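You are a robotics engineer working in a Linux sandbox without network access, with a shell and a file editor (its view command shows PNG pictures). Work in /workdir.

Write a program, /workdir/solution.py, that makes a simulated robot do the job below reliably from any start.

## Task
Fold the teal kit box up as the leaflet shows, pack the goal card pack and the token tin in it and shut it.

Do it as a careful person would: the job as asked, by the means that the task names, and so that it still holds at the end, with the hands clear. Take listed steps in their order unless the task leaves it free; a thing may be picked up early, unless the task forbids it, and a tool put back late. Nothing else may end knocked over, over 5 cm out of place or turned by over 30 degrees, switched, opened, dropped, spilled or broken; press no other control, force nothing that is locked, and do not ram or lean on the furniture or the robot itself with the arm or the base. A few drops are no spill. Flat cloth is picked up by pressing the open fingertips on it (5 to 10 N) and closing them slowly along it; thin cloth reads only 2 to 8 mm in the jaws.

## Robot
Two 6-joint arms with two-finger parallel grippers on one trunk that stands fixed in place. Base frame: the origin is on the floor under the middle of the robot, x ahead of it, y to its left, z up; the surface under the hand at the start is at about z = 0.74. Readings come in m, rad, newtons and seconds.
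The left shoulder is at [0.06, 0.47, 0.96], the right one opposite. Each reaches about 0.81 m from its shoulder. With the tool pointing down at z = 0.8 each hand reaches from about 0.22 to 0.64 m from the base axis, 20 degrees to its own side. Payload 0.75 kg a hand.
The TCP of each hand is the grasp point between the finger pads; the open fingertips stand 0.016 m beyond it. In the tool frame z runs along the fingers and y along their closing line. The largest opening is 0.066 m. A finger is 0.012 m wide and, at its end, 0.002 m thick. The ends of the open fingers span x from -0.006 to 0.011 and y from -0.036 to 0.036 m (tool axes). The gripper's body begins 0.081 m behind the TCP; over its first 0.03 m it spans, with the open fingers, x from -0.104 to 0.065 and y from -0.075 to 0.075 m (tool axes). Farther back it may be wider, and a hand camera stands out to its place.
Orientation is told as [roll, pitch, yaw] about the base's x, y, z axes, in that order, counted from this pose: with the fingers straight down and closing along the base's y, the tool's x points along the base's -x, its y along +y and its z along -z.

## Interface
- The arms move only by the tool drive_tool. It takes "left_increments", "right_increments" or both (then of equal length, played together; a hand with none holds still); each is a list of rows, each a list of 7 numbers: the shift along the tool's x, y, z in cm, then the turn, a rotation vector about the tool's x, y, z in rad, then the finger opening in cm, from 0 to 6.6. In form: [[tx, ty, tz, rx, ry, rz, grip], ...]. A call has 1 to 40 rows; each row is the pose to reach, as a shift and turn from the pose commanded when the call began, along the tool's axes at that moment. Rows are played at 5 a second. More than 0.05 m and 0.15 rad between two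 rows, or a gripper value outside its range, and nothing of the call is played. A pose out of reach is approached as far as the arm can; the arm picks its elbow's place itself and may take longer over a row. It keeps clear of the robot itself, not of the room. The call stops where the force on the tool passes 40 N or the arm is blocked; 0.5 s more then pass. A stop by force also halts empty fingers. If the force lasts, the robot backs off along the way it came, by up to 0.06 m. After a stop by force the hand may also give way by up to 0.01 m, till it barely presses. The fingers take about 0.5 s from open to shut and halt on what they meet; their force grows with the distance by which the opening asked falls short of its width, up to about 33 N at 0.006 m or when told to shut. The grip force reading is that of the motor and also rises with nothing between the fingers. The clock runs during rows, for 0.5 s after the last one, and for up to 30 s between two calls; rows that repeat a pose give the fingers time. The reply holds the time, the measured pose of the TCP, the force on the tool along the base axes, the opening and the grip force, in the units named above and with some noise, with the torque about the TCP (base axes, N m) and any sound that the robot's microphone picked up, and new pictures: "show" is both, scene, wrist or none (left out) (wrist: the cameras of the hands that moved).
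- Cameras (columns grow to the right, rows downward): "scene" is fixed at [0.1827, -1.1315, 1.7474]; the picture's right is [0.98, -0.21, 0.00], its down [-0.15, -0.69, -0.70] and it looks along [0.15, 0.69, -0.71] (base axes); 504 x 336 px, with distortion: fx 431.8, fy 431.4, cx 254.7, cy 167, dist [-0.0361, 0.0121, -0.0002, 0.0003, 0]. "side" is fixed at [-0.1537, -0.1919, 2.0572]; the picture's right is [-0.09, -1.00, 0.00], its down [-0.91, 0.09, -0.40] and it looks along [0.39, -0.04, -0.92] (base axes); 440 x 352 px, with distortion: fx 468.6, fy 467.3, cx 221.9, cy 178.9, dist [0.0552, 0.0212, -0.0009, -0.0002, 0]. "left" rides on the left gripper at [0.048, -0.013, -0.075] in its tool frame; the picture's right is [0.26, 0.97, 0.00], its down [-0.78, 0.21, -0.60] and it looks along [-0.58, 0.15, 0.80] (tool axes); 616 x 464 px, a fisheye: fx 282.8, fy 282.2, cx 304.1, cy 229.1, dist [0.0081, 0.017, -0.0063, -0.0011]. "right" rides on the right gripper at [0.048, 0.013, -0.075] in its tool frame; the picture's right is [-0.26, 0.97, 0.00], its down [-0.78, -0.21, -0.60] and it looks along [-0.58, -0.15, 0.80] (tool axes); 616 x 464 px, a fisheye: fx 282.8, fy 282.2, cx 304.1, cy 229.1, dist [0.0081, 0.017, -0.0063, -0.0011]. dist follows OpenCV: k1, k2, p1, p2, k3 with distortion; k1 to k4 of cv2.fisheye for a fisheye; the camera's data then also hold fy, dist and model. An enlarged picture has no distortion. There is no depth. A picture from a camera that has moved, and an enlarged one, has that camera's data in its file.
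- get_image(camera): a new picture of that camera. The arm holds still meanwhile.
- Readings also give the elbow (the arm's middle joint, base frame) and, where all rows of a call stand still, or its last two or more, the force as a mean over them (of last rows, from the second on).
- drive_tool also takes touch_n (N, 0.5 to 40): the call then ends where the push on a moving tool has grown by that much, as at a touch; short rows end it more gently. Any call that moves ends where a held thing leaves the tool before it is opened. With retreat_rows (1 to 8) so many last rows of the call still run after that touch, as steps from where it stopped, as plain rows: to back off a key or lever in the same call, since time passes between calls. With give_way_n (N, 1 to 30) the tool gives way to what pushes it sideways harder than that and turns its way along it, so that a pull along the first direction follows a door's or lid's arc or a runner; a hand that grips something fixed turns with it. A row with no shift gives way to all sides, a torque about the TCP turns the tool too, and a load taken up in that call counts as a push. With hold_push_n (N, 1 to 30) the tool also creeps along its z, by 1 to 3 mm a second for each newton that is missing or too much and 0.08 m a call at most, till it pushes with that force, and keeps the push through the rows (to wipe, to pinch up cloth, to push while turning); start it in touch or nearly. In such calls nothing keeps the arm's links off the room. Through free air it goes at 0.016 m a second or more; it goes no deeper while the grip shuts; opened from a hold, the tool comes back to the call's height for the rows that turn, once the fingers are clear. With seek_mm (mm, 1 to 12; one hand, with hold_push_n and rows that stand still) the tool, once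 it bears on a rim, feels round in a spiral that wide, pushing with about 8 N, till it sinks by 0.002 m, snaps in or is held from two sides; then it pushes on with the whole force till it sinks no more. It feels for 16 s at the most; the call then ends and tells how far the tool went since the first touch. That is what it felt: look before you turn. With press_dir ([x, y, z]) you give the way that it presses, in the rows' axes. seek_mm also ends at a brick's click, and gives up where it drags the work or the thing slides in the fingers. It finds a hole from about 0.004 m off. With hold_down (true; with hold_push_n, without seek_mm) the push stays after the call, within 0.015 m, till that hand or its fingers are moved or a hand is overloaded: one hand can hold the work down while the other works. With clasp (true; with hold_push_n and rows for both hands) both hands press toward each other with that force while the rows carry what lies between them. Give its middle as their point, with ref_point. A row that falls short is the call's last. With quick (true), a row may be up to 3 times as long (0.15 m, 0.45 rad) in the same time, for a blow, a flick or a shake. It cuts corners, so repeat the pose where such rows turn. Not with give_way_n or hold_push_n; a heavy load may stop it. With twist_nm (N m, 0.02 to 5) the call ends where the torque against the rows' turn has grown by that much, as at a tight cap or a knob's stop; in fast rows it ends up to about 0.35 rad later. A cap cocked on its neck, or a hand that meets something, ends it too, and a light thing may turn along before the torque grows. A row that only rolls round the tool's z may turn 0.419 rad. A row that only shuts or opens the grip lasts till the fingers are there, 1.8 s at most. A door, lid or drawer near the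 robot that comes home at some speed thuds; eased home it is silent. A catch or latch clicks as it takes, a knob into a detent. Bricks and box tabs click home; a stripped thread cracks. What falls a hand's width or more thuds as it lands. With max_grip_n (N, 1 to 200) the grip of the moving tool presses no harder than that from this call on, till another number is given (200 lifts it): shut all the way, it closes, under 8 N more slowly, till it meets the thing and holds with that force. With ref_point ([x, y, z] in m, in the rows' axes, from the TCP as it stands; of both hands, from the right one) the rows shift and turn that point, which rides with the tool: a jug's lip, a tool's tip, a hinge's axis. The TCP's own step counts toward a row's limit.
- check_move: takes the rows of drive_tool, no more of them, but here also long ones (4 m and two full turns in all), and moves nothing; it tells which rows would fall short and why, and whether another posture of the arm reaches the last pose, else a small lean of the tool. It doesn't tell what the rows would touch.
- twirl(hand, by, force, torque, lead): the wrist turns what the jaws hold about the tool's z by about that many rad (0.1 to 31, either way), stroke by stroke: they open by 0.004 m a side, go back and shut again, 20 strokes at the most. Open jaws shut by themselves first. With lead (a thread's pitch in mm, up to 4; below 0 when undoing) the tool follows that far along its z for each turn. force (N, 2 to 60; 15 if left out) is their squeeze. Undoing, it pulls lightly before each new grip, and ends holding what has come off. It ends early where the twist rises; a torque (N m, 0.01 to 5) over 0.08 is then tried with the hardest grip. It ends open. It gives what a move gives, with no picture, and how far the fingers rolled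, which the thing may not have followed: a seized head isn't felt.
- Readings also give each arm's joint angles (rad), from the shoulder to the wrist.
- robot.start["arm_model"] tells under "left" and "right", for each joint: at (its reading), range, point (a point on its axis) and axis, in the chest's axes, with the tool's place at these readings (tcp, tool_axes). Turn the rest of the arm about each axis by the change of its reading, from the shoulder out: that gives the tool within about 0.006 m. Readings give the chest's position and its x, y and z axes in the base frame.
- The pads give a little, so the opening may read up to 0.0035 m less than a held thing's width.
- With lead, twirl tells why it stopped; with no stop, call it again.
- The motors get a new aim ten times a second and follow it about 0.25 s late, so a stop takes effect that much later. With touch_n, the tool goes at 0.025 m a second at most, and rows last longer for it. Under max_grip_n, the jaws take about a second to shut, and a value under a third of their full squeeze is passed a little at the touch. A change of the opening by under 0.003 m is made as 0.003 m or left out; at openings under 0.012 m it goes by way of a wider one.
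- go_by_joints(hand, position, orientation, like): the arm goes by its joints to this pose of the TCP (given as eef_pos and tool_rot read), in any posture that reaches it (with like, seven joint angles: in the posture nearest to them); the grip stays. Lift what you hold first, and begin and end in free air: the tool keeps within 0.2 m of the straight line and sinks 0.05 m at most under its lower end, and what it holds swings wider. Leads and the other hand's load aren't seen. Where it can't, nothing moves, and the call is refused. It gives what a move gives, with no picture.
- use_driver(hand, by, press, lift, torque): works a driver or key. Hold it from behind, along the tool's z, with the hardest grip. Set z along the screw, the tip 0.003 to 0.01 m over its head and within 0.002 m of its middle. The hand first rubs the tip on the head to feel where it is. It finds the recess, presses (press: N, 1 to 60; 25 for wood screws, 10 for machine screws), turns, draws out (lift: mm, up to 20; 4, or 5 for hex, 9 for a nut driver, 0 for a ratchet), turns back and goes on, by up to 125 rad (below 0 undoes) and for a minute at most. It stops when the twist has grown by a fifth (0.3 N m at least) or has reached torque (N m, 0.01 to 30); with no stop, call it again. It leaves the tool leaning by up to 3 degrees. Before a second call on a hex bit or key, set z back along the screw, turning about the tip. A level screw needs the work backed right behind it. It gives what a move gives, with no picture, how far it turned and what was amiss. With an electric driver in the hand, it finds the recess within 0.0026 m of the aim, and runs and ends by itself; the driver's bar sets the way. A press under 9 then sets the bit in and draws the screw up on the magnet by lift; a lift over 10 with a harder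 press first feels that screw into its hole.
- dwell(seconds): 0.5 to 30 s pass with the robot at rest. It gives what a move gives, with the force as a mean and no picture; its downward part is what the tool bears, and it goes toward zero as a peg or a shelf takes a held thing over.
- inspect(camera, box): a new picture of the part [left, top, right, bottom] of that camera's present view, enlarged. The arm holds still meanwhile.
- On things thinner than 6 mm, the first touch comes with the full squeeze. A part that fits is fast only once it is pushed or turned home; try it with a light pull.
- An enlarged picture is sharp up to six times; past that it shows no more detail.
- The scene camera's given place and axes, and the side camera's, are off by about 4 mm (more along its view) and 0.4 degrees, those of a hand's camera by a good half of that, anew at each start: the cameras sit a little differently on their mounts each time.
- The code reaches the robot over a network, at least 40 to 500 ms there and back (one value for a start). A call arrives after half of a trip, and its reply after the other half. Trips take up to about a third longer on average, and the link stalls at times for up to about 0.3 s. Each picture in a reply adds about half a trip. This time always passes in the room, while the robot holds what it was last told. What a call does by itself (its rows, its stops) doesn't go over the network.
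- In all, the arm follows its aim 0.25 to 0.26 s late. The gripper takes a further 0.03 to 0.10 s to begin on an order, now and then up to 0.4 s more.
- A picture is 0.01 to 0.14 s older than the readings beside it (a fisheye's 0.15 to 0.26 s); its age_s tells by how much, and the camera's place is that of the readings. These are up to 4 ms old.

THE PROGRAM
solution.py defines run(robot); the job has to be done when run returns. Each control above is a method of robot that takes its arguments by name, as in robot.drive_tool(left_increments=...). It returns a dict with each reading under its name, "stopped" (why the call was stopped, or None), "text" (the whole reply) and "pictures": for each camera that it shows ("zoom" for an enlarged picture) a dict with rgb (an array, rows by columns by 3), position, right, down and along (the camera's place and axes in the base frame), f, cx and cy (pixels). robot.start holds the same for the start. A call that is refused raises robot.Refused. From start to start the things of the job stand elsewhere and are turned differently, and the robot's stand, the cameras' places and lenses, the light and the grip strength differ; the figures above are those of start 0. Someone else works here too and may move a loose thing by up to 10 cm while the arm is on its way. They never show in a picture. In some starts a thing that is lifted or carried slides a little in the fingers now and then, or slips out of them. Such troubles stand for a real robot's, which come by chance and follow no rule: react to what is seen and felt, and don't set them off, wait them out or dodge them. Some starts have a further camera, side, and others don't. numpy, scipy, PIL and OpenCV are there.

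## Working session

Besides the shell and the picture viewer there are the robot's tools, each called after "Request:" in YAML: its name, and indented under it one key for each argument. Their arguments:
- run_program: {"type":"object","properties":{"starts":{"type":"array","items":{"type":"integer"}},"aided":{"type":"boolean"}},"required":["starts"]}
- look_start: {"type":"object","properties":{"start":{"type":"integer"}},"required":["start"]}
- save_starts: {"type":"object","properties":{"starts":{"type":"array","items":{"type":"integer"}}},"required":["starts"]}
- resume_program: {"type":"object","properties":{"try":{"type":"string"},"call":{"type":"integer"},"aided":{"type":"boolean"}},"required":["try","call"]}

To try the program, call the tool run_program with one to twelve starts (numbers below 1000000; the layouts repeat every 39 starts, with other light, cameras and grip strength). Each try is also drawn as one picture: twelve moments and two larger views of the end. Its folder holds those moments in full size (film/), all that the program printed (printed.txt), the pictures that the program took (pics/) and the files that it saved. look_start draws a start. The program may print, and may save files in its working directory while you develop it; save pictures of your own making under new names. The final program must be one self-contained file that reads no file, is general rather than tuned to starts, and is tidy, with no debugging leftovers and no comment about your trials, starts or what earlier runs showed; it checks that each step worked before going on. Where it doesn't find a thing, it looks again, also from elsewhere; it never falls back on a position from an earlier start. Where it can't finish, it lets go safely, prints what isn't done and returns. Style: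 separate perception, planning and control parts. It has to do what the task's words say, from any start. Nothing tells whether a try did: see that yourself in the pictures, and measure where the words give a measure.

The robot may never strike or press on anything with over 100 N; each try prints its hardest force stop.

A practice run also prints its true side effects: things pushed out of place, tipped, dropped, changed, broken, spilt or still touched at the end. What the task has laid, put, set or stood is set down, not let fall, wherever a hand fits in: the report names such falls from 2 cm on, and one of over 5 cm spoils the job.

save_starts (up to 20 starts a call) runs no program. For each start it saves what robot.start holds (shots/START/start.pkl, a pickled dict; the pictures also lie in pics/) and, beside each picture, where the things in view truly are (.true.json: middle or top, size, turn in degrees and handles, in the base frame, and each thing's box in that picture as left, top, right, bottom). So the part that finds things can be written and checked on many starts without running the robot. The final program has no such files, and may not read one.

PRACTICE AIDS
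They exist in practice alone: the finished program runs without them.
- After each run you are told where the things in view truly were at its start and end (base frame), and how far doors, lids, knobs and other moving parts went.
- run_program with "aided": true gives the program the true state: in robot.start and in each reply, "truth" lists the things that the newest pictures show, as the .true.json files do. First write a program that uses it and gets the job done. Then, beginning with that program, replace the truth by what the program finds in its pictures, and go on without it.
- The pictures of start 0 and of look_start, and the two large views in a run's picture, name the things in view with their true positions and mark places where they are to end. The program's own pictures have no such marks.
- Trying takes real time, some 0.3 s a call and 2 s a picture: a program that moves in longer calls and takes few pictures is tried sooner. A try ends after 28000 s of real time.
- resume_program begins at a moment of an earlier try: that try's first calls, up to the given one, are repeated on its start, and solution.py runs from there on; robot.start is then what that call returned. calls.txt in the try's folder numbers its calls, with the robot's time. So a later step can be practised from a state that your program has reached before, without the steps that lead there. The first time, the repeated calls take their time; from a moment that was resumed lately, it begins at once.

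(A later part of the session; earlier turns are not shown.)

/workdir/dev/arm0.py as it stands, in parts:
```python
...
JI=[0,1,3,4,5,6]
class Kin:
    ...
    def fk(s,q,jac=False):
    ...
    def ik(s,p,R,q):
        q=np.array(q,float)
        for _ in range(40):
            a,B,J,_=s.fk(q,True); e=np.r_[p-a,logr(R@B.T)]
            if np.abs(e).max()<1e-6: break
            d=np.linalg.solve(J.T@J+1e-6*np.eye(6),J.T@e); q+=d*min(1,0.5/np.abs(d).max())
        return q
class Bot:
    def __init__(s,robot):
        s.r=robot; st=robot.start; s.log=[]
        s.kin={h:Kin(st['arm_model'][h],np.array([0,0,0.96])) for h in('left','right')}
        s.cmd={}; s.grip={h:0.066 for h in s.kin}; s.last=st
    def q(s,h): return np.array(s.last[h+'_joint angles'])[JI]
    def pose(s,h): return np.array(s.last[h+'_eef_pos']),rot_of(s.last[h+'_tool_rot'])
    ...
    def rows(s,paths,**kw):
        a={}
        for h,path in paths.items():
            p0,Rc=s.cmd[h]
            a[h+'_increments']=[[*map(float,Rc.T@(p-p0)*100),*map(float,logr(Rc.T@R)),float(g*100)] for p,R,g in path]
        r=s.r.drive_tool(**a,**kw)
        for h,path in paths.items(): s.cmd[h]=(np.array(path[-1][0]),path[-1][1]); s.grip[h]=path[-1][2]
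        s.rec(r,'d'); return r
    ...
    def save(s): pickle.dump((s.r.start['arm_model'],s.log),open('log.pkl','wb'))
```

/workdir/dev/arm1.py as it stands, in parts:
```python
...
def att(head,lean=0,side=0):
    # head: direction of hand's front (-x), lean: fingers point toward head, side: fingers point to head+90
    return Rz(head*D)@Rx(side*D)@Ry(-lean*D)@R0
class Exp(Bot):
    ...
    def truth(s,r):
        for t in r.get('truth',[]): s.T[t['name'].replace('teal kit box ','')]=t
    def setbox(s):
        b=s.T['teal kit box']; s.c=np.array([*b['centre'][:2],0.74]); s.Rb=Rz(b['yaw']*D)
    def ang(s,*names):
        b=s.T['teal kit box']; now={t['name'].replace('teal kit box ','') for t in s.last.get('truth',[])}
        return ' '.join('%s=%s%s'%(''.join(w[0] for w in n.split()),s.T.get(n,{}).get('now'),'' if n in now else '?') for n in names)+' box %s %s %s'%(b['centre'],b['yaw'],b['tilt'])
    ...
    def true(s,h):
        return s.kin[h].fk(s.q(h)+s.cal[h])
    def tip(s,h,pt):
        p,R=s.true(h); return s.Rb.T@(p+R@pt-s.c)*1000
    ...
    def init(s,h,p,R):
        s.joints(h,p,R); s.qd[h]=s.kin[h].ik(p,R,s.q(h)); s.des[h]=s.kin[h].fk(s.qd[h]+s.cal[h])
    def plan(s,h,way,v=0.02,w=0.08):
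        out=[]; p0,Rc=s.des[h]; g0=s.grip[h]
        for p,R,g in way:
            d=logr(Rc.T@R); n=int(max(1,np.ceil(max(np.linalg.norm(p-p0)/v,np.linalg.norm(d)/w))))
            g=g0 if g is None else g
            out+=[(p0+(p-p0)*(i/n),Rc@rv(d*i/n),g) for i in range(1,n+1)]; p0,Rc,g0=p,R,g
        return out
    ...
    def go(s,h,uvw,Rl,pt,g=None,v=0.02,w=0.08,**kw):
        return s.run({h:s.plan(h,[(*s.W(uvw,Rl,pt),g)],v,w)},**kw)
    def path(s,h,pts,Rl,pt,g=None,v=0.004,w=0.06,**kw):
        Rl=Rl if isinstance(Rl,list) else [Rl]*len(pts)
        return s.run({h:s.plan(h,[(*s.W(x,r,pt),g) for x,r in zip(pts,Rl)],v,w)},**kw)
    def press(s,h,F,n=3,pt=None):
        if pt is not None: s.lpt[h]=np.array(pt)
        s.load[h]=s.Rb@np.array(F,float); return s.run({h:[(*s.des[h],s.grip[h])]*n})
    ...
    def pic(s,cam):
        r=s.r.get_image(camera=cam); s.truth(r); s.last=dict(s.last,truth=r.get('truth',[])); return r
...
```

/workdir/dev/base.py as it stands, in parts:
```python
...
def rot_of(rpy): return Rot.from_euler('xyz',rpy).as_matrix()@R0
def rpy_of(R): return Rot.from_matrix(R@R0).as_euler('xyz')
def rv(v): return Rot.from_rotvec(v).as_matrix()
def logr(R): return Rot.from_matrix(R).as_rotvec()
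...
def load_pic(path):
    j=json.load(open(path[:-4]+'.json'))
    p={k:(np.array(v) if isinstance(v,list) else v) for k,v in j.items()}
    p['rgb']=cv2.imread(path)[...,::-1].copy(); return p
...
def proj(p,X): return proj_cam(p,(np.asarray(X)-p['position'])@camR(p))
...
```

```bash
cd /workdir; cat dev/arm1.py; cat dev/flatfit.py; cat solution.py; cat tools/last.sh
```

```text
from arm0 import *
np.set_printoptions(precision=1,suppress=True,linewidth=170)
CAL0={'left':np.array([0.35,0.07,-0.07,-0.97,0.07,-0.41])*D,'right':np.array([-0.99,0.82,-1.04,1.05,2.01,0.67])*D}
KP=np.array([43,265,227,10.4,37,10.4])*1.3
def att(head,lean=0,side=0):
    # head: direction of hand's front (-x), lean: fingers point toward head, side: fingers point to head+90
    return Rz(head*D)@Rx(side*D)@Ry(-lean*D)@R0
class Exp(Bot):
    def __init__(s,robot,cal=CAL0):
        super().__init__(robot); s.cal=cal; s.sg={h:np.zeros(6) for h in s.kin}; s.qd={}; s.des={}; s.bias={h:np.zeros(6) for h in s.kin}; s.T={}; s.lpt={h:np.array([0.003,0,0.016]) for h in s.kin}; s.load={h:np.zeros(3) for h in s.kin}
        s.truth(robot.start); s.setbox()
        if os.path.exists('/workdir/dev/state.pkl') and robot.start['t']>1:
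            st=pickle.load(open('/workdir/dev/state.pkl','rb')); k=min(st,key=lambda t:abs(t-robot.start['t'])); print('resume',k,robot.start['t']); s.__dict__.update(st[k])
        s.states={}
    def rec(s,r,tag):
        super().rec(r,tag); s.truth(r)
    def mark(s,name=''):
        import copy
        s.states[s.last['t']]=copy.deepcopy({k:getattr(s,k) for k in('cmd','grip','sg','qd','des','bias','T','c','Rb','load','lpt')}); pickle.dump(s.states,open('state.pkl','wb')); print('mark',name,s.last['t'])
    def truth(s,r):
        for t in r.get('truth',[]): s.T[t['name'].replace('teal kit box ','')]=t
    def setbox(s):
        b=s.T['teal kit box']; s.c=np.array([*b['centre'][:2],0.74]); s.Rb=Rz(b['yaw']*D)
    def ang(s,*names):
        b=s.T['teal kit box']; now={t['name'].replace('teal kit box ','') for t in s.last.get('truth',[])}
        return ' '.join('%s=%s%s'%(''.join(w[0] for w in n.split()),s.T.get(n,{}).get('now'),'' if n in now else '?') for n in names)+' box %s %s %s'%(b['centre'],b['yaw'],b['tilt'])
    def err(s,h,q,sg):
        p,R,J,P=s.kin[h].fk(q,True); hand=p-R[:,2]*0.12
        M=np.array([np.cross(hand-P[j],[0,0,-1])@J[3:,j] for j in range(6)])
        sag=np.array([0,0.04,0.032,0.12,0.15,0])*M
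        fr=np.array([0.0017,0.002+0.028*abs(M[1]),0.0075,0.003,0.003,0.003])
        return sag-fr*sg+s.bias[h]-J.T@np.r_[s.load[h],np.cross(R@s.lpt[h],s.load[h])]/KP
    def true(s,h):
        return s.kin[h].fk(s.q(h)+s.cal[h])
    def tip(s,h,pt):
        p,R=s.true(h); return s.Rb.T@(p+R@pt-s.c)*1000
    def W(s,uvw,Rl,pt):
        R=s.Rb@Rl; return s.c+s.Rb@np.array(uvw,float)/1000-R@pt,R
    def init(s,h,p,R):
        s.joints(h,p,R); s.qd[h]=s.kin[h].ik(p,R,s.q(h)); s.des[h]=s.kin[h].fk(s.qd[h]+s.cal[h])
    def plan(s,h,way,v=0.02,w=0.08):
        out=[]; p0,Rc=s.des[h]; g0=s.grip[h]
        for p,R,g in way:
            d=logr(Rc.T@R); n=int(max(1,np.ceil(max(np.linalg.norm(p-p0)/v,np.linalg.norm(d)/w))))
            g=g0 if g is None else g
            out+=[(p0+(p-p0)*(i/n),Rc@rv(d*i/n),g) for i in range(1,n+1)]; p0,Rc,g0=p,R,g
        return out
    def run(s,paths,**kw):
        n=max(map(len,paths.values())); C={}
        for h,path in paths.items():
            path=path+[path[-1]]*(n-len(path)); K=s.kin[h]; C[h]=[]; ref=s.qd[h].copy(); q=s.qd[h]
            for p,R,g in path:
                q=K.ik(p,R,q+s.cal[h])-s.cal[h]
                assert np.linalg.norm(K.fk(q+s.cal[h])[0]-p)<1e-3 and q[2]>0.1 and (q>K.rng[:,0]+.03).all() and (q<K.rng[:,1]-.03).all(),('reach',h,p,q/D)
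                m=np.abs(q-ref)>0.002; s.sg[h]=np.where(m,np.sign(q-ref),s.sg[h]); ref=np.where(m,q,ref)
                C[h].append((*K.fk(q-s.err(h,q,s.sg[h])),g))
            s.qd[h]=q; s.des[h]=path[-1][:2]
        for i in range(0,n,40):
            r=s.rows({h:c[i:i+40] for h,c in C.items()},**(kw if i+40>=n else {}))
            ex=[l for l in r['text'].split('\n') if (':' not in l[:45] or l.startswith('stopped') or 'sound' in l) and 'allow a turn' not in l]
            if r['stopped'] or ex: print('!!',r['t'],r['stopped'],ex)
        return r
    def go(s,h,uvw,Rl,pt,g=None,v=0.02,w=0.08,**kw):
        return s.run({h:s.plan(h,[(*s.W(uvw,Rl,pt),g)],v,w)},**kw)
    def path(s,h,pts,Rl,pt,g=None,v=0.004,w=0.06,**kw):
        Rl=Rl if isinstance(Rl,list) else [Rl]*len(pts)
        return s.run({h:s.plan(h,[(*s.W(x,r,pt),g) for x,r in zip(pts,Rl)],v,w)},**kw)
    def press(s,h,F,n=3,pt=None):
        if pt is not None: s.lpt[h]=np.array(pt)
        s.load[h]=s.Rb@np.array(F,float); return s.run({h:[(*s.des[h],s.grip[h])]*n})
    def dev(s,h): return (s.q(h)-s.qd[h])*1000
    def zoom(s,cam,uvw,half):
        p=s.r.start['pictures'].get(cam) if 'pictures' in s.r.start and cam in s.r.start['pictures'] else load_pic('/workdir/shots/0/pics/000_%s.png'%cam)
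        c=proj(p,s.c+s.Rb@np.array(uvw)/1000); r=s.r.inspect(camera=cam,box=[int(c[0]-half*1.3),int(c[1]-half),int(c[0]+half*1.3),int(c[1]+half)]); s.truth(r); s.last=dict(s.last,truth=r.get('truth',[])); return r
    def pic(s,cam):
        r=s.r.get_image(camera=cam); s.truth(r); s.last=dict(s.last,truth=r.get('truth',[])); return r
import os
from base import *
from scipy.ndimage import map_coordinates
HALF=[(0,-162.0),(28,-162.0),(30,-164.7),(61,-164.7),(63,-162.0),(78.5,-162.0),(81.5,-121.4),(81.5,-114.7),(84,-114.7),(84,-72),(86.8,-69),(86.8,-123.5),(115,-123.5),(125,-107),(125,-69),(127.2,-68.2),(127.2,68.2),(125,69),(125,100),(115,117.5),(86.8,117.5),(86.8,69),(84,72),(84,114.7),(79.8,114.7),(79.8,120.5),(88,123),(98,131),(108,144),(114.5,158),(114.5,227),(79.8,240.5),(79.8,247.5),(74.5,247.5),(63,282),(0,282)]
OUT=np.array(HALF+[(-u,v) for u,v in HALF[-2:0:-1]])/1000
def samples(P,step=0.004):
    pts=[];nr=[];idx=[]
    for i in range(len(P)):
        a,b=P[i],P[(i+1)%len(P)]; L=np.linalg.norm(b-a)
        if L<0.008: continue
        m=(a+b)/2
        if 0.083<abs(m[0])<0.088 and 0.07<abs(m[1])<0.12: continue
        n=max(1,int(L/step))
        for t in (np.arange(n)+.5)/n:
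            pts.append(a+(b-a)*t); d=(b-a)/L; nr.append([d[1],-d[0]]); idx.append(i)
    return np.array(pts),np.array(nr),np.array(idx)
def teal(rgb):
    f=cv2.GaussianBlur(rgb.astype(np.float32),(0,0),0.7); 
    return (0.5*(f[...,1]+f[...,2])-f[...,0])/(f.mean(-1)+12)
def fit(pic,c,yaw,show=None,ranges=(40,20,10,5,3,3)):
    pts,nr,idx=samples(OUT); Rb=Rz(yaw)
    X=np.c_[pts,np.zeros(len(pts))]@Rb.T+[c[0],c[1],0.7427]; N=np.c_[nr,np.zeros(len(pts))]@Rb.T
    T=teal(pic['rgb']); H,W=T.shape; f=pic['rgb'].astype(np.float32)
    Lin=cv2.GaussianBlur(0.5*(f[...,1]+f[...,2])-f[...,0],(0,0),0.7)
    Rc=camR(pic); pc=pic['position'].copy()
    for rg in ranges:
        pr=lambda Y,x=np.zeros(6): proj_cam(pic,(Y-pc-x[:3])@(rv(x[3:])@Rc))
        uv=pr(X); t=pr(X+np.cross([0,0,1],N)*1e-3)-uv; n=np.c_[t[:,1],-t[:,0]]; n/=np.linalg.norm(n,axis=1,keepdims=True)
        n*=np.sign(((pr(X+N*1e-3)-uv)*n).sum(1))[:,None]
        s=np.arange(-rg-4,rg+4.01,0.5); Q=uv[:,None]+s[None,:,None]*n[:,None]
        smp=lambda I: map_coordinates(I,[Q[...,1],Q[...,0]],order=1,cval=np.nan)
        v=smp(T); l=smp(Lin)
        g=(l[:,7:-9]-l[:,9:-7]); ok=(v[:,:-16]>0.25)&(v[:,16:]<-0.12)
        g=np.where(ok,g,0); k=g.argmax(1); good=g.max(1)>3; k=np.clip(k,1,g.shape[1]-2); I=np.arange(len(k))
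        den=g[I,k-1]-2*g[I,k]+g[I,k+1]; off=np.where(den<-1e-6,0.5*(g[I,k-1]-g[I,k+1])/np.minimum(den,-1e-6),0)
        d=s[8:-8][k]+0.5*np.clip(off,-1,1); tgt=uv+d[:,None]*n
        x=np.zeros(6)
        for it in range(6):
            res=lambda x: ((pr(X[good],x)-tgt[good])*n[good]).sum(1)
            r=res(x); J=np.stack([(res(x+e*1e-5)-r)/1e-5 for e in np.eye(6)],1)
            w=1/(1+(r/max(0.7,rg/4))**2); P=np.diag([1/0.03**2]*3+[1/0.1**2]*3)*max(1,rg/3)**2
            Hs=J.T@(J*w[:,None])+P; x-=np.linalg.solve(Hs,J.T@(w*r)+P@x)
        pc=pc+x[:3]; Rc=rv(x[3:])@Rc
    if show is not None:
        im=pic['rgb'][...,::-1].copy(); 
        for a,o in zip(proj_cam(pic,(X-pc)@Rc),good): cv2.circle(im,tuple(int(round(z)) for z in a),1,(0,255,0) if o else (0,0,255),-1)
        show.append(im)
    pxmm=np.abs(((pr(X+N*1e-3)-pr(X))*n).sum(1))
    return pc,Rc,int(good.sum()),float(np.median(np.abs(r))),np.sqrt(np.diag(np.linalg.inv(Hs))),(idx[good],-r/pxmm[good])
import sys,os; sys.path.insert(0,'/workdir/dev')
from arm1 import *
def run(robot):
    sys.stdout=open('out.txt','w',buffering=1); b=Exp(robot); h='right'
    b.init('left',np.array([0.35,0.12,1.0]),R0); b.init('right',np.array([0.33,-0.28,1.0]),R0)
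    def st(tag):
        w=b.last[h+'_width']; print(tag,'in',b.tip(h,[0.003,w/2,0.016]),'out',b.tip(h,[0.003,-w/2,0.016]),'w',w,b.last[h+'_finger_force'],'F',b.last[h+'_force'],b.ang('right side'))
    V=0; U=65
    for Fd,G,dw in ((28,6,1),(28,12,1),(28,12,0)):
        b.load[h]*=0; b.setbox(); print('---',Fd,G,dw)
        I=np.array([0.003,0.033,0.016])
        b.go(h,[U,V,30],att(90,0,3),I,0.066); b.go(h,[U,V,10],att(90,0,3),I,v=0.01);b.go(h,[U,V,2],att(90,0,3),I,v=0.003)
        b.press(h,[0,0,-Fd/2],pt=[0.003,0.028,0.016]); b.press(h,[0,0,-Fd]); st('press'); b.pic('scene')
        I=np.array([0.003,0.030,0.016]); b.go(h,[U,V,2],att(90,0,3),I,0.059,max_grip_n=G)
        b.go(h,[U,V,2],att(90,0,3),I,0.0); st('grip')
        for s in ((1,-1,-3,-6,-9,-13,-18) if dw else (-18,)):
            w=b.last[h+'_width']
            if w<0.045: break
            I=np.array([0.003,w/2,0.016]); b.lpt[h]=I; b.go(h,[U,V,2],att(90,0,s),I,w=0.02 if dw else 0.1); st('roll %d'%s)
            if dw: r=robot.dwell(seconds=1.5); b.rec(r,'w'); st('   wait')
        b.load[h]*=0; p,R=b.des[h]; b.run({h:b.plan(h,[(p+[0,0,0.03],R,None)])}); b.run({h:[(*b.des[h],0.066)]*3}); st('free')
    b.save()
#!/bin/bash
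d=$(ls -d /workdir/runs/* | tail -1); cat $d/out.txt; tail -5 $d/printed.txt
```

View /workdir/start0/pics/000_scene.png

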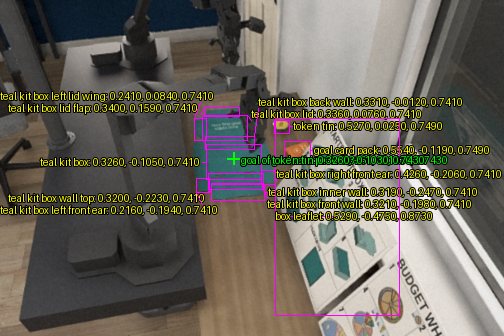

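```bash
cd /workdir; ls view; ls runs/002_start0/pics runs/003_start0/pics | head -60; cat shots/0/pics/000_scene.true.json | head -c 5000
```

```text
m.png
m2.png
runs/002_start0/pics:
000_left.json
000_left.png
000_right.json
000_right.png
000_scene.json
000_scene.png
000_side.json
000_side.png
001_zoom.json
001_zoom.png
002_zoom.json
002_zoom.png
003_zoom.json
003_zoom.png
004_zoom.json
004_zoom.png
005_zoom.json
005_zoom.png
006_zoom.json
006_zoom.png
007_zoom.json
007_zoom.png
008_zoom.json
008_zoom.png
009_zoom.json
009_zoom.png

runs/003_start0/pics:
000_left.json
000_left.png
000_right.json
000_right.png
000_scene.json
000_scene.png
000_side.json
000_side.png
043_left.json
043_left.png
043_scene.json
043_scene.png
044_left.json
044_left.png
044_scene.json
044_scene.png
066_zoom.json
066_zoom.png
067_zoom.json
067_zoom.png
068_right.json
068_right.png
069_left.json
069_left.png
{"time_s": 0.0, "things": [{"name": "teal kit box", "centre": [0.326, -0.105, 0.741], "size": [0.168, 0.143, 0.003], "yaw": -3.0, "tilt": 0, "foot_top_z": [0.74, 0.743], "box": [206, 144, 261, 179]}, {"name": "goal card pack", "centre": [0.554, -0.119, 0.749], "size": [0.056, 0.086, 0.019], "yaw": -78.0, "tilt": 0, "foot_top_z": [0.74, 0.759], "box": [284, 141, 310, 163]}, {"name": "teal kit box inside", "top": [0.326, -0.103, 0.743], "size": [0.141, 0.106], "yaw": -3.0}, {"name": "token tin", "centre": [0.527, 0.025, 0.749], "size": [0.054, 0.054, 0.019], "yaw": -111.0, "tilt": 0, "foot_top_z": [0.74, 0.759], "box": [274, 120, 289, 133]}, {"name": "teal kit box inner wall", "centre": [0.319, -0.247, 0.741], "handles": [[0.318, -0.26, 0.741]], "moves": "turns", "axis": [-1.0, 0.05, 0.0], "pivot": [0.32, -0.226, 0.741], "now": 0.0, "shut_open": [90.0, 0.0], "box": [211, 184, 264, 200]}, {"name":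 "teal kit box wall top", "centre": [0.32, -0.223, 0.741], "moves": "turns", "axis": [-1.0, 0.05, 0.0], "pivot": [0.32, -0.219, 0.741], "now": -0.0, "shut_open": [90.0, 0.0], "box": [211, 183, 262, 189]}, {"name": "teal kit box front wall", "centre": [0.321, -0.198, 0.741], "moves": "turns", "axis": [-1.0, 0.05, 0.0], "pivot": [0.322, -0.176, 0.741], "now": -0.0, "shut_open": [90.0, 0.0], "box": [208, 173, 263, 189]}, {"name": "teal kit box right front ear", "centre": [0.426, -0.206, 0.741], "handles": [[0.421, -0.226, 0.741]], "moves": "turns", "axis": [-1.0, 0.05, 0.0], "pivot": [0.429, -0.179, 0.741], "now": -0.0, "shut_open": [90.0, 0.0], "box": [261, 170, 275, 184]}, {"name": "teal kit box lid", "centre": [0.336, 0.076, 0.741], "moves": "turns", "axis": [1.0, -0.05, 0.0], "pivot": [0.332, 0.009, 0.741], "now": 0.0, "shut_open": [90.0, 0.0], "box": [202, 115, 247, 140]}, {"name": "teal kit box back wall", "centre": [0.331, -0.012, 0.741], "moves": "turns", "axis": [1.0, -0.05, 0.0], "pivot": [0.33, -0.033, 0.741], "now": -0.0, "shut_open": [90.0, 0.0], "box": [205, 136, 254, 149]}, {"name": "teal kit box left front ear", "centre": [0.216, -0.194, 0.741], "handles": [[0.224, -0.216, 0.741]], "moves": "turns", "axis": [-1.0, 0.05, 0.0], "pivot": [0.216, -0.167, 0.741], "now": -0.0, "shut_open": [90.0, 0.0], "box": [196, 178, 209, 192]}, {"name": "teal kit box right lid wing", "centre": [0.432, 0.074, 0.741], "handles": [[0.443, 0.083, 0.741]], "moves": "turns", "axis": [-0.05, -1.0, 0.0], "pivot": [0.415, 0.072, 0.741], "now": 0.0, "shut_open": [90.0, 0.0]}, {"name": "box leaflet", "centre": [0.529, -0.475, 0.873], "size": [0.42, 0.193, 0.265], "yaw": -90.0, "tilt": 0, "foot_top_z": [0.74, 1.005], "box": [275, 118, 399, 315]}, {"name": "teal kit box right back ear", "centre":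 [0.436, -0.018, 0.741], "handles": [[0.433, 0.0, 0.741]], "moves": "turns", "axis": [1.0, -0.05, 0.0], "pivot": [0.436, -0.043, 0.741], "now": 0.0, "shut_open": [90.0, 0.0]}, {"name": "teal kit box lid flap", "centre": [0.34, 0.159, 0.741], "handles": [[0.341, 0.169, 0.741]], "moves": "turns", "axis": [1.0, -0.05, 0.0], "pivot": [0.339, 0.142, 0.741], "now": 0.0, "shut_open": [90.0, 0.0], "box": [204, 107, 239, 116]}, {"name": "teal kit box left lid wing", "centre": [0.241, 0.084, 0.741], "handles": [[0.23, 0.094, 0.741]], "moves": "turns", "axis": [0.05, 1.0, 0.0], "pivot": [0.257, 0.08, 0.741], "now": 0.0, "shut_open": [90.0, 0.0], "box": [194, 118, 206, 140]}]}
```

```bash
cd /workdir; python3 tools/mont.py view/m.png 3 0.8 runs/002_start0/pics/00[1-6]_zoom.png; cat tools/mont.py
```

```text
import sys,cv2,numpy as np
def mont(files,cols,scale=1.0,out='view/m.png',labels=None):
    ims=[cv2.imread(f) if isinstance(f,str) else f for f in files]
    ims=[cv2.resize(i,None,fx=scale,fy=scale,interpolation=cv2.INTER_AREA if scale<1 else cv2.INTER_CUBIC) for i in ims]
    h=max(i.shape[0] for i in ims); w=max(i.shape[1] for i in ims)
    rows=(len(ims)+cols-1)//cols
    M=np.zeros((rows*h,cols*w,3),np.uint8)
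    for k,i in enumerate(ims):
        r,c=divmod(k,cols); M[r*h:r*h+i.shape[0],c*w:c*w+i.shape[1]]=i
        lab=labels[k] if labels else (files[k].split('/')[-1][:-4] if isinstance(files[k],str) else str(k))
        cv2.putText(M,lab,(c*w+3,r*h+14),0,0.45,(0,0,0),3);cv2.putText(M,lab,(c*w+3,r*h+14),0,0.45,(0,255,255),1)
    cv2.imwrite(out,M)
if __name__=='__main__':
    mont(sys.argv[4:],int(sys.argv[2]),float(sys.argv[3]),sys.argv[1])
```

View /workdir/view/m.png

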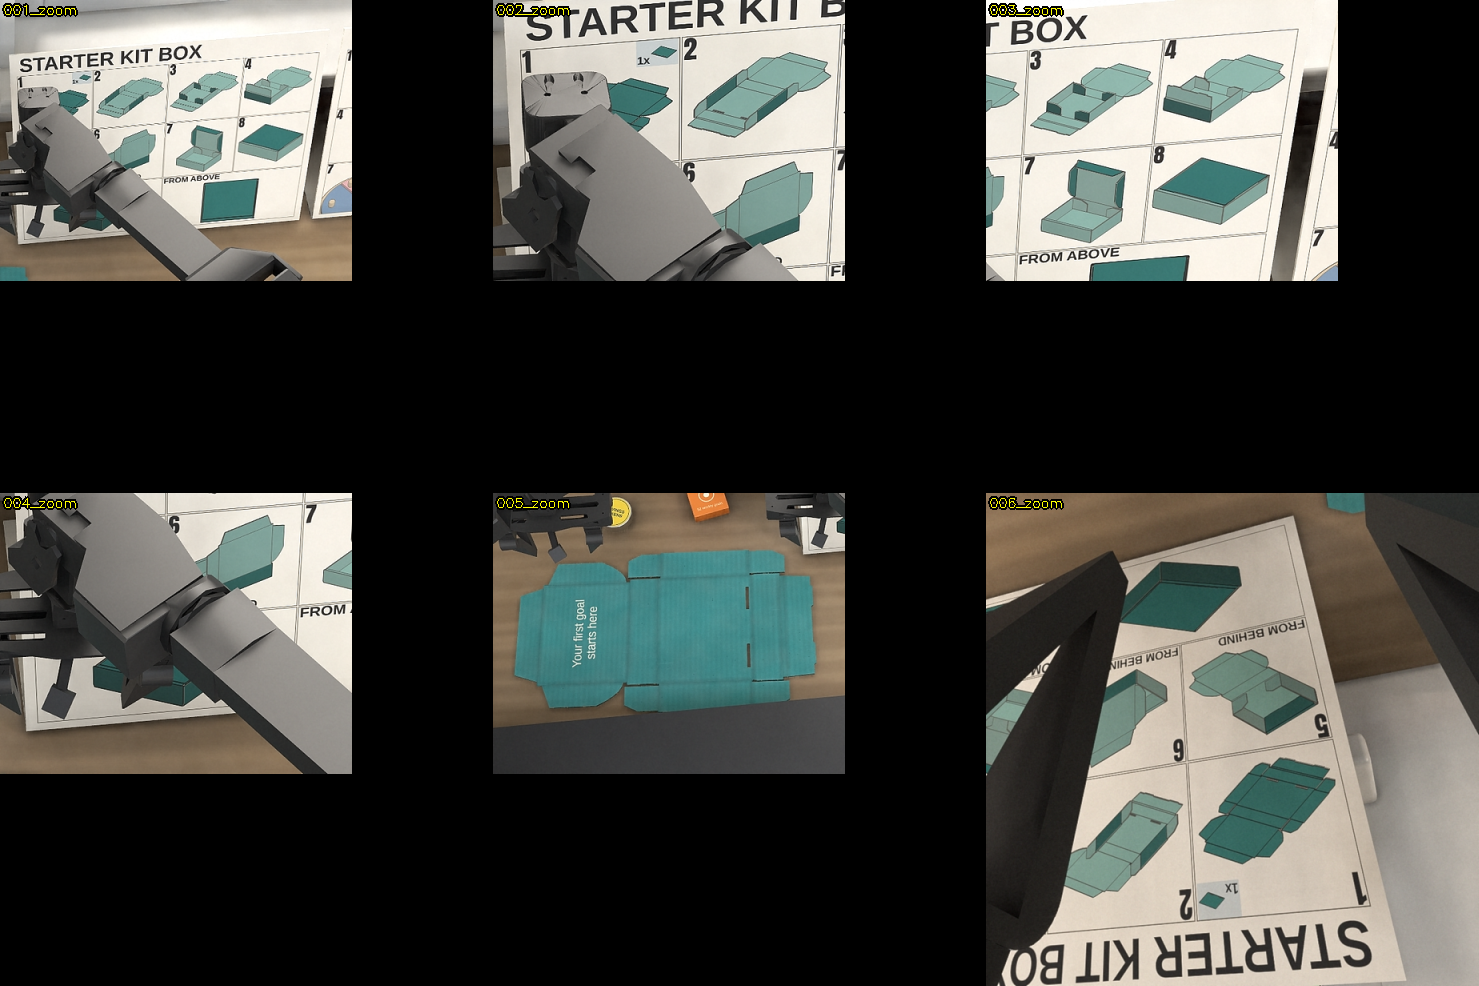

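```bash
cd /workdir; tools/last.sh; python3 -c "import mujoco" ; python3 -c "import matplotlib; print(matplotlib.__version__)"; ls runs/012_start0 runs/012_start0/film
```

```text
--- 28 6 1
press in [63.7  0.3  0.8] out [129.7   1.2  -1.9] w 0.066 0.0 F [-1.4, 0.9, 32.0] rs=0.0 box [0.326, -0.105, 0.741] -3.0 0
grip in [64.1 -0.3  1.1] out [127.5   0.8  -0.6] w 0.0634 7.0 F [4.5, 5.5, 13.7] rs=1.3 box [0.326, -0.105, 0.741] -3.0 0
roll 1 in [64.  -0.8  0.7] out [127.4   0.1   0.4] w 0.0634 6.4 F [3.4, 6.5, 15.9] rs=3.5 box [0.326, -0.105, 0.741] -3.0 0
   wait in [64.1  0.2  1.6] out [127.5   1.3   1.6] w 0.0634 6.1 F [2.8, 6.4, 16.5] rs=3.5 box [0.326, -0.105, 0.741] -3.0 0
roll -1 in [64.1 -0.1  1.1] out [127.2   0.9   2.9] w 0.0631 6.1 F [5.4, 7.0, 14.4] rs=6.1 box [0.326, -0.105, 0.741] -3.0 0
   wait in [63.8 -0.5  0.6] out [126.8   0.5   2.4] w 0.0631 5.6 F [4.8, 6.5, 14.9] rs=6.1 box [0.326, -0.105, 0.741] -3.0 0
roll -3 in [64.3  0.   1.5] out [127.1   1.    5.6] w 0.0629 5.4 F [6.4, 7.4, 13.0] rs=9.1 box [0.326, -0.105, 0.741] -3.0 0
   wait in [64.3 -0.2  1.7] out [127.    0.7   6. ] w 0.0629 6.0 F [5.8, 7.0, 13.0] rs=9.3 box [0.326, -0.105, 0.741] -3.0 0
roll -6 in [63.6  0.   1.4] out [125.9   0.8   8.1] w 0.0627 4.3 F [5.0, 6.1, 12.1] rs=12.1 box [0.326, -0.105, 0.741] -3.0 0
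   wait in [69.1 -0.1  1.2] out [103.2   0.4   4.5] w 0.0343 2.1 F [-3.5, 0.3, 15.0] rs=0.0 box [0.331, -0.106, 0.741] -3.0 0
free in [66.   2.7 34.6] out [131.5   2.9  41.9] w 0.066 0.2 F [0.2, 0.7, -4.4] rs=0.0 box [0.333, -0.106, 0.742] -3.0 0
--- 28 12 1
press in [66.2 -1.6  0.9] out [132.1  -1.4  -1.7] w 0.066 0.5 F [-1.8, 1.4, 31.0] rs=0.0 box [0.333, -0.106, 0.741] -3.0 0
grip in [66.7 -1.8  1.1] out [127.3  -0.9  -0.8] w 0.0607 9.4 F [4.2, 4.5, 14.8] rs=0.3 box [0.333, -0.106, 0.741] -3.0 0
roll 1 in [67.  -1.4  1.2] out [127.5  -0.6   1.2] w 0.0605 9.6 F [4.9, 6.5, 15.5] rs=2.9 box [0.333, -0.106, 0.741] -3.0 0
   wait in [65.7 -1.3  0.7] out [126.2  -0.4   0.7] w 0.0605 9.7 F [4.0, 5.7, 15.0] rs=2.9 box [0.333, -0.107, 0.741] -3.0 0
roll -1 in [66.4 -1.2  1.6] out [126.8  -0.3   4. ] w 0.0605 10.2 F [5.7, 7.3, 13.2] rs=5.9 box [0.333, -0.107, 0.741] -3.0 0
   wait in [66.3 -1.2  1.1] out [126.7  -0.4   3.5] w 0.0605 10.1 F [6.2, 7.2, 13.4] rs=6.0 box [0.333, -0.107, 0.741] -3.0 0
roll -3 in [66.  -1.5  1.2] out [126.2  -0.7   5.2] w 0.0603 9.0 F [8.3, 8.0, 11.9] rs=8.2 box [0.333, -0.107, 0.741] -3.0 0
   wait in [65.8 -1.6  1. ] out [126.   -0.8   5. ] w 0.0603 10.2 F [6.5, 7.0, 12.6] rs=8.4 box [0.333, -0.107, 0.741] -3.0 0
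roll -6 in [66.1 -0.9  1.9] out [125.9  -0.3   8.4] w 0.0601 10.3 F [7.7, 7.1, 13.0] rs=11.1 box [0.333, -0.107, 0.741] -3.0 0
   wait in [70.7 -1.3  1.1] out [101.3  -1.    4. ] w 0.0308 1.2 F [-4.5, -3.7, 13.7] rs=0.0 box [0.337, -0.107, 0.741] -3.0 0
free in [62.4  2.5 36.7] out [128.    2.8  43.7] w 0.066 0.0 F [-0.5, 0.1, -3.1] rs=0.0 box [0.339, -0.107, 0.742] -3.0 0
--- 28 12 0
press in [64.7 -2.2  0.7] out [130.7  -1.8  -2.2] w 0.066 0.0 F [-2.2, -1.5, 29.9] rs=0.0 box [0.339, -0.107, 0.741] -3.0 0
grip in [64.2 -1.8  0.6] out [126.   -1.1  -1.5] w 0.0618 9.4 F [3.4, 4.6, 15.1] rs=0.5 box [0.339, -0.107, 0.741] -3.0 0
roll -18 in [65.  -1.9  1.3] out [109.2  -3.7  13.8] w 0.046 0.0 F [3.3, 3.6, 15.6] rs=0.0 box [0.338, -0.107, 0.741] -3.0 0
free in [63.1  4.1 33. ] out [125.8   4.2  53.6] w 0.066 0.0 F [4.4, 4.7, -5.2] rs=0.0 box [0.338, -0.108, 0.742] -3.0 0
runs/012_start0:
calls.txt
film
film.png
log.pkl
out.txt
pics
printed.txt
solution.py

runs/012_start0/film:
00_0s.png
01_7s.png
02_18s.png
03_24s.png
04_31s.png
05_37s.png
06_46s.png
07_53s.png
08_58s.png
09_64s.png
10_76s.png
11_80s.pngTraceback (most recent call last):
  File "<string>", line 1, in <module>
    import matplotlib; print(matplotlib.__version__)
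    ^^^^^^^^^^^^^^^^^
ModuleNotFoundError: No module named 'matplotlib'
```

```bash
cd /workdir; cat >> dev/arm1.py <<'EOF'
def tipzoom(b,h,pt,half=45):
    p=load_pic('/workdir/shots/0/pics/000_%s.png'%h); st=pickle.load(open('/workdir/shots/0/start.pkl','rb'))
    X=np.array(st[h+'_eef_pos'])+rot_of(st[h+'_tool_rot'])@np.array(pt); c=proj(p,X)
    r=b.r.inspect(camera=h,box=[int(c[0]-half*1.3),int(c[1]-half),int(c[0]+half*1.3),int(c[1]+half)]); b.truth(r); b.last=dict(b.last,truth=r.get('truth',[])); return r
EOF
cat > solution.py <<'EOF'
import sys,os; sys.path.insert(0,'/workdir/dev')
from arm1 import *
def run(robot):
    sys.stdout=open('out.txt','w',buffering=1); b=Exp(robot); h='left'
    b.init('left',np.array([0.35,0.12,1.0]),R0); b.init('right',np.array([0.33,-0.33,1.0]),R0)
    def st(tag):
        w=b.last[h+'_width']; print(tag,'in',b.tip(h,[0.003,-w/2,0.016]),'out',b.tip(h,[0.003,w/2,0.016]),'w',w,b.last[h+'_finger_force'],'F',b.last[h+'_force'],b.ang('right back ear','right side'))
    U=102; V=55
    A=lambda s: att(0,0,s)
    for Fd,G in ((20,5),):
        b.load[h]*=0; b.setbox(); print('---',Fd,G)
        I=np.array([0.003,-0.033,0.016])
        b.go(h,[U,V,30],A(-3),I,0.066); b.go(h,[U,V,10],A(-3),I,v=0.01);b.go(h,[U,V,2],A(-3),I,v=0.003)
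        b.press(h,[0,0,-Fd/2],pt=[0.003,-0.028,0.016]); b.press(h,[0,0,-Fd]); st('press'); b.pic('scene')
        I=np.array([0.003,-0.030,0.016]); b.go(h,[U,V,2],A(-3),I,0.059,max_grip_n=G)
        b.go(h,[U,V,2],A(-3),I,0.0); st('grip'); tipzoom(b,h,[0.003,0.031,0.016])
        for s in (0,3,6,10,15,20,25,30,35,40):
            w=b.last[h+'_width']
            if w<0.045: break
            I=np.array([0.003,-w/2,0.016]); b.lpt[h]=I; b.go(h,[U,V,2],A(s),I,w=0.03); st('roll %d'%s)
            if s in(6,15,30): tipzoom(b,h,[0.003,0.031,0.016])
        b.run({h:[(*b.des[h],0.066)]*3}); st('open')
        b.load[h]*=0; p,R=b.des[h]; b.run({h:b.plan(h,[(p+[0,0.02,0.05],R,None)])});  st('free'); b.pic('scene'); st('free')
    b.save()
EOF
```

```text
(no output)
```

Request:
run_program:
  starts: [0]
  aided: true

```text
start 0: the program crashed; ended at 2 s after 2 calls; force stops 0; side effects: none; picture: runs/013_start0/film.png
truly, at the start (base frame, m): teal kit box middle [0.326, -0.105, 0.741], turned -3.0 degrees; goal card pack middle [0.554, -0.119, 0.749], turned -78.0 degrees; teal kit box inside top [0.326, -0.103, 0.743], turned -3.0 degrees; token tin middle [0.527, 0.025, 0.749], turned -111.0 degrees; teal kit box inner wall middle [0.319, -0.247, 0.741], turned to 0.0 degrees (shut 90.0, open 0.0); teal kit box wall top middle [0.32, -0.223, 0.741], turned to -0.0 degrees (shut 90.0, open 0.0); teal kit box front wall middle [0.321, -0.198, 0.741], turned to -0.0 degrees (shut 90.0, open 0.0); teal kit box right front ear middle [0.426, -0.206, 0.741], turned to -0.0 degrees (shut 90.0, open 0.0); teal kit box lid middle [0.336, 0.076, 0.741], turned to 0.0 degrees (shut 90.0, open 0.0); teal kit box back wall middle [0.331, -0.012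, 0.741], turned to -0.0 degrees (shut 90.0, open 0.0); teal kit box left front ear middle [0.216, -0.194, 0.741], turned to -0.0 degrees (shut 90.0, open 0.0); teal kit box right lid wing middle [0.432, 0.074, 0.741], turned to 0.0 degrees (shut 90.0, open 0.0); box leaflet middle [0.529, -0.475, 0.873], turned -90.0 degrees; teal kit box right back ear middle [0.436, -0.018, 0.741], turned to 0.0 degrees (shut 90.0, open 0.0); teal kit box lid flap middle [0.34, 0.159, 0.741], turned to 0.0 degrees (shut 90.0, open 0.0); teal kit box left lid wing middle [0.241, 0.084, 0.741], turned to 0.0 degrees (shut 90.0, open 0.0)
truly, at the end (base frame, m): teal kit box middle [0.326, -0.105, 0.741], turned -3.0 degrees; goal card pack middle [0.554, -0.119, 0.749], turned -78.0 degrees; teal kit box inside top [0.326, -0.103, 0.743], turned -3.0 degrees; token tin middle [0.527, 0.025, 0.749], turned -111.0 degrees; teal kit box lid flap middle [0.34, 0.159, 0.741], turned to 0.0 degrees (shut 90.0, open 0.0); teal kit box lid middle [0.336, 0.076, 0.741], turned to 0.0 degrees (shut 90.0, open 0.0); teal kit box right lid wing middle [0.432, 0.074, 0.741], turned to 0.0 degrees (shut 90.0, open 0.0); teal kit box inner wall middle [0.319, -0.247, 0.741], turned to 0.0 degrees (shut 90.0, open 0.0); teal kit box left lid wing middle [0.241, 0.084, 0.741], turned to 0.0 degrees (shut 90.0, open 0.0); teal kit box wall top middle [0.32, -0.223, 0.741], turned to -0.0 degrees (shut 90.0, open 0.0); teal kit box back wall middle [0.331, -0.012, 0.741], turned to -0.0 degrees (shut 90.0, open 0.0); teal kit box front wall middle [0.321, -0.198, 0.741], turned to -0.0 degrees (shut 90.0, open 0.0); teal kit box right back ear middle [0.436, -0.018, 0.741], turned to 0.0 degrees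 (shut 90.0, open 0.0); box leaflet middle [0.529, -0.475, 0.873], turned -90.0 degrees; teal kit box right front ear middle [0.426, -0.206, 0.741], turned to -0.0 degrees (shut 90.0, open 0.0); teal kit box left back ear middle [0.226, -0.007, 0.741], turned to 0.0 degrees (shut 90.0, open 0.0)
truly, parts that move: teal kit box inner wall turns from 90 (shut) to 0 (open) degrees: 0 at the start, 0 to 0 on the way, 0 at the end; teal kit box wall top turns from 90 (shut) to 0 (open) degrees: -0 at the start, -0 to -0 on the way, -0 at the end; teal kit box front wall turns from 90 (shut) to 0 (open) degrees: -0 at the start, -0 to -0 on the way, -0 at the end; teal kit box right front ear turns from 90 (shut) to 0 (open) degrees: -0 at the start, -0 to -0 on the way, -0 at the end; teal kit box lid turns from 90 (shut) to 0 (open) degrees: 0 at the start, 0 to 0 on the way, 0 at the end; teal kit box back wall turns from 90 (shut) to 0 (open) degrees: -0 at the start, -0 to -0 on the way, -0 at the end; teal kit box left front ear turns from 90 (shut) to 0 (open) degrees: -0 at the start, -0 to -0 on the way, -0 at the end; teal kit box right lid wing turns from 90 (shut) to 0 (open) degrees: 0 at the start, 0 to 0 on the way, 0 at the end
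Traceback (most recent call last):
  File "solution.py", line 13, in run
    b.go(h,[U,V,30],A(-3),I,0.066); b.go(h,[U,V,10],A(-3),I,v=0.01);b.go(h,[U,V,2],A(-3),I,v=0.003)
    ~~~~^^^^^^^^^^^^^^^^^^^^^^^^^^
  File "/workdir/dev/arm1.py", line 64, in go
    return s.run({h:s.plan(h,[(*s.W(uvw,Rl,pt),g)],v,w)},**kw)
           ~~~~~^^^^^^^^^^^^^^^^^^^^^^^^^^^^^^^^^^^^^^^^^^^^^^
  File "/workdir/dev/arm1.py", line 54, in run
    assert np.linalg.norm(K.fk(q+s.cal[h])[0]-p)<1e-3 and q[2]>0.1 and (q>K.rng[:,0]+.03).all() and (q<K.rng[:,1]-.03).all(),('reach',h,p,q/D)
           ^^^^^^^^^^^^^^^^^^^^^^^^^^^^^^^^^^^^^^^^^^^^^^^^^^^^^^^^^^^^^^^^^^^^^^^^^^^^^^^^^^^^^^^^^^^^^^^^^^^^^^^^^^^^^^^^^
AssertionError: ('reach', 'left', array([ 0.4, -0. ,  0.8]), array([51.6, 72.9, 18.5,  3. , 86.3, 49.3]))
```

```bash
cd /workdir; tools/last.sh; d=$(ls -d runs/* | tail -1); python3 tools/mont.py view/m.png 2 0.9 $d/pics/*zoom.png
```

```text
--- 20 5
           ~~~~~^^^^^^^^^^^^^^^^^^^^^^^^^^^^^^^^^^^^^^^^^^^^^^
  File "/workdir/dev/arm1.py", line 54, in run
    assert np.linalg.norm(K.fk(q+s.cal[h])[0]-p)<1e-3 and q[2]>0.1 and (q>K.rng[:,0]+.03).all() and (q<K.rng[:,1]-.03).all(),('reach',h,p,q/D)
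           ^^^^^^^^^^^^^^^^^^^^^^^^^^^^^^^^^^^^^^^^^^^^^^^^^^^^^^^^^^^^^^^^^^^^^^^^^^^^^^^^^^^^^^^^^^^^^^^^^^^^^^^^^^^^^^^^^
AssertionError: ('reach', 'left', array([ 0.4, -0. ,  0.8]), array([51.6, 72.9, 18.5,  3. , 86.3, 49.3]))[ WARN:0@0.016] global loadsave.cpp:275 findDecoder imread_('runs/013_start0/pics/*zoom.png'): can't open/read file: check file path/integrity
Traceback (most recent call last):
  File "/workdir/tools/mont.py", line 14, in <module>
    mont(sys.argv[4:],int(sys.argv[2]),float(sys.argv[3]),sys.argv[1])
    ~~~~^^^^^^^^^^^^^^^^^^^^^^^^^^^^^^^^^^^^^^^^^^^^^^^^^^^^^^^^^^^^^^
  File "/workdir/tools/mont.py", line 4, in mont
    ims=[cv2.resize(i,None,fx=scale,fy=scale,interpolation=cv2.INTER_AREA if scale<1 else cv2.INTER_CUBIC) for i in ims]
         ~~~~~~~~~~^^^^^^^^^^^^^^^^^^^^^^^^^^^^^^^^^^^^^^^^^^^^^^^^^^^^^^^^^^^^^^^^^^^^^^^^^^^^^^^^^^^^^^^
cv2.error: OpenCV(4.12.0) /io/opencv/modules/imgproc/src/resize.cpp:4208: error: (-215:Assertion failed) !ssize.empty() in function 'resize'
```

View /workdir/view/m.png

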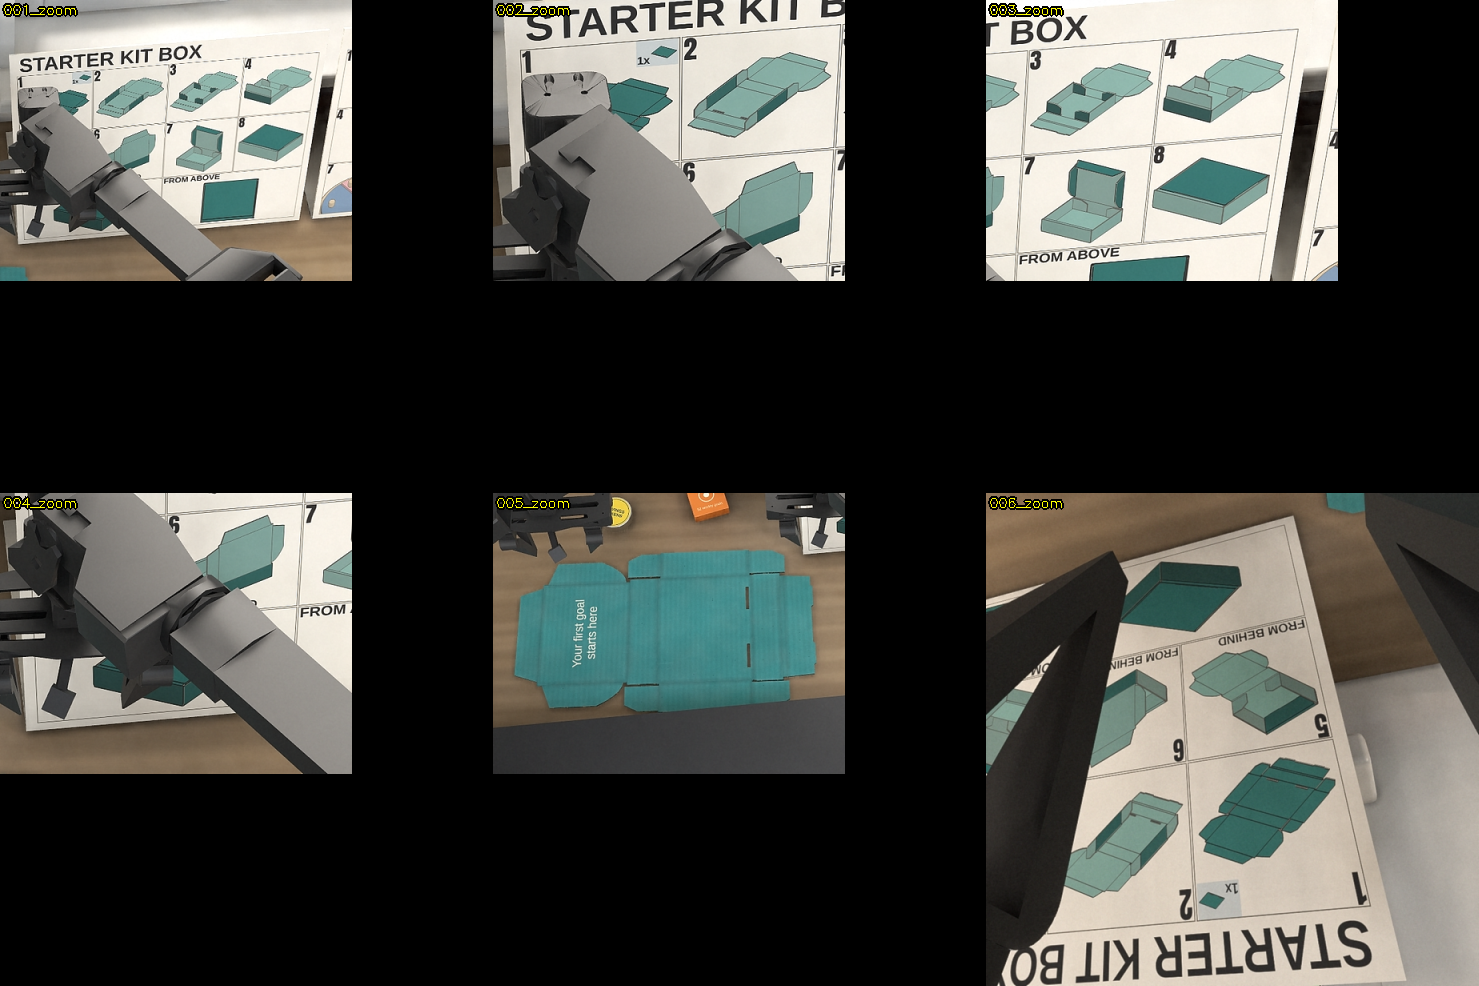

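```bash
cd /workdir; cat > tools/dry.py <<'EOF'
import sys,os,runpy; sys.path.insert(0,'/workdir/dev')
from arm0 import *
n=int(sys.argv[1]); st=pickle.load(open('/workdir/shots/%d/start.pkl'%n,'rb'))
tr={}
for c in('scene','side','left','right'):
    for t in json.load(open('/workdir/shots/%d/pics/000_%s.true.json'%(n,c)))['things']: tr[t['name']]=t
st['truth']=list(tr.values())
class Fake:
    class Refused(Exception): pass
    def __init__(s):
        s.start=st; s.kin={h:Kin(st['arm_model'][h],np.array([0,0,.96])) for h in('left','right')}; s.t=0; s.n=0
        s.q={h:np.array(st[h+'_joint angles'])[JI] for h in s.kin}; s.w={h:.066 for h in s.kin}
    def rep(s,pics={}):
        s.n+=1; r=dict(t=s.t,stopped=None,text='',pictures=pics,truth=st['truth'])
        for h in s.kin:
            p,R=s.kin[h].fk(s.q[h]); q=np.zeros(7); q[JI]=s.q[h]
            r.update({h+'_eef_pos':p.tolist(),h+'_tool_rot':rpy_of(R).tolist(),h+'_joint angles':q.tolist(),h+'_width':max(s.w[h],float(os.environ.get('W',0.06))),h+'_finger_force':0,h+'_force':[0,0,0]})
        return r
    def go_by_joints(s,hand,position,orientation,like=None):
        s.q[hand]=s.kin[hand].ik(np.array(position),rot_of(orientation),s.q[hand] if like is None else np.array(like)[JI]); s.t+=2; return s.rep()
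    def drive_tool(s,**k):
        for h in s.kin:
            rows=k.get(h+'_increments')
            if not rows: continue
            assert len(rows)<=40; p0,R0_=s.kin[h].fk(s.q[h]); pp,RR=p0,R0_
            for r in rows:
                p=p0+R0_@np.array(r[:3])/100; R=R0_@rv(r[3:6]); assert np.linalg.norm(p-pp)<=.05 and np.linalg.norm(logr(RR.T@R))<=.15,('step',h,np.linalg.norm(p-pp),np.linalg.norm(logr(RR.T@R))); pp,RR=p,R
                s.q[h]=s.kin[h].ik(p,R,s.q[h]); s.w[h]=r[6]/100; assert 0<=r[6]<=6.6001
            T=len(rows)/5+.5
        s.t+=T; return s.rep()
    def dwell(s,seconds): s.t+=seconds; return s.rep()
    def get_image(s,camera): return s.rep({camera:st['pictures'][camera]})
    def inspect(s,camera,box): return s.rep({'zoom':st['pictures'][camera]})
os.makedirs('/tmp/dry',exist_ok=True); os.chdir('/tmp/dry'); f=Fake(); out=sys.stdout
runpy.run_path('/workdir/solution.py')['run'](f); print('dry ok',f.n,'calls',round(f.t),'s',file=out)
EOF
sed -i "s/b=Exp(robot); h='left'/b=Exp(robot); h='right'/; s/np.array(\[0.35,0.12,1.0\])/np.array([0.35,0.25,1.0])/" solution.py; python3 tools/dry.py 0 2>&1 | tail -2
```

```text
                                                           ^^^^^^^^^^^^^^^^^^^^^^^^^^^^^^^^^^^^^^^^^^^^^^^^^^^^^^^^^^^^^^^
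AssertionError: ('step', 'right', np.float64(0.058906028638598514), np.float64(0.10672552247181602))
```

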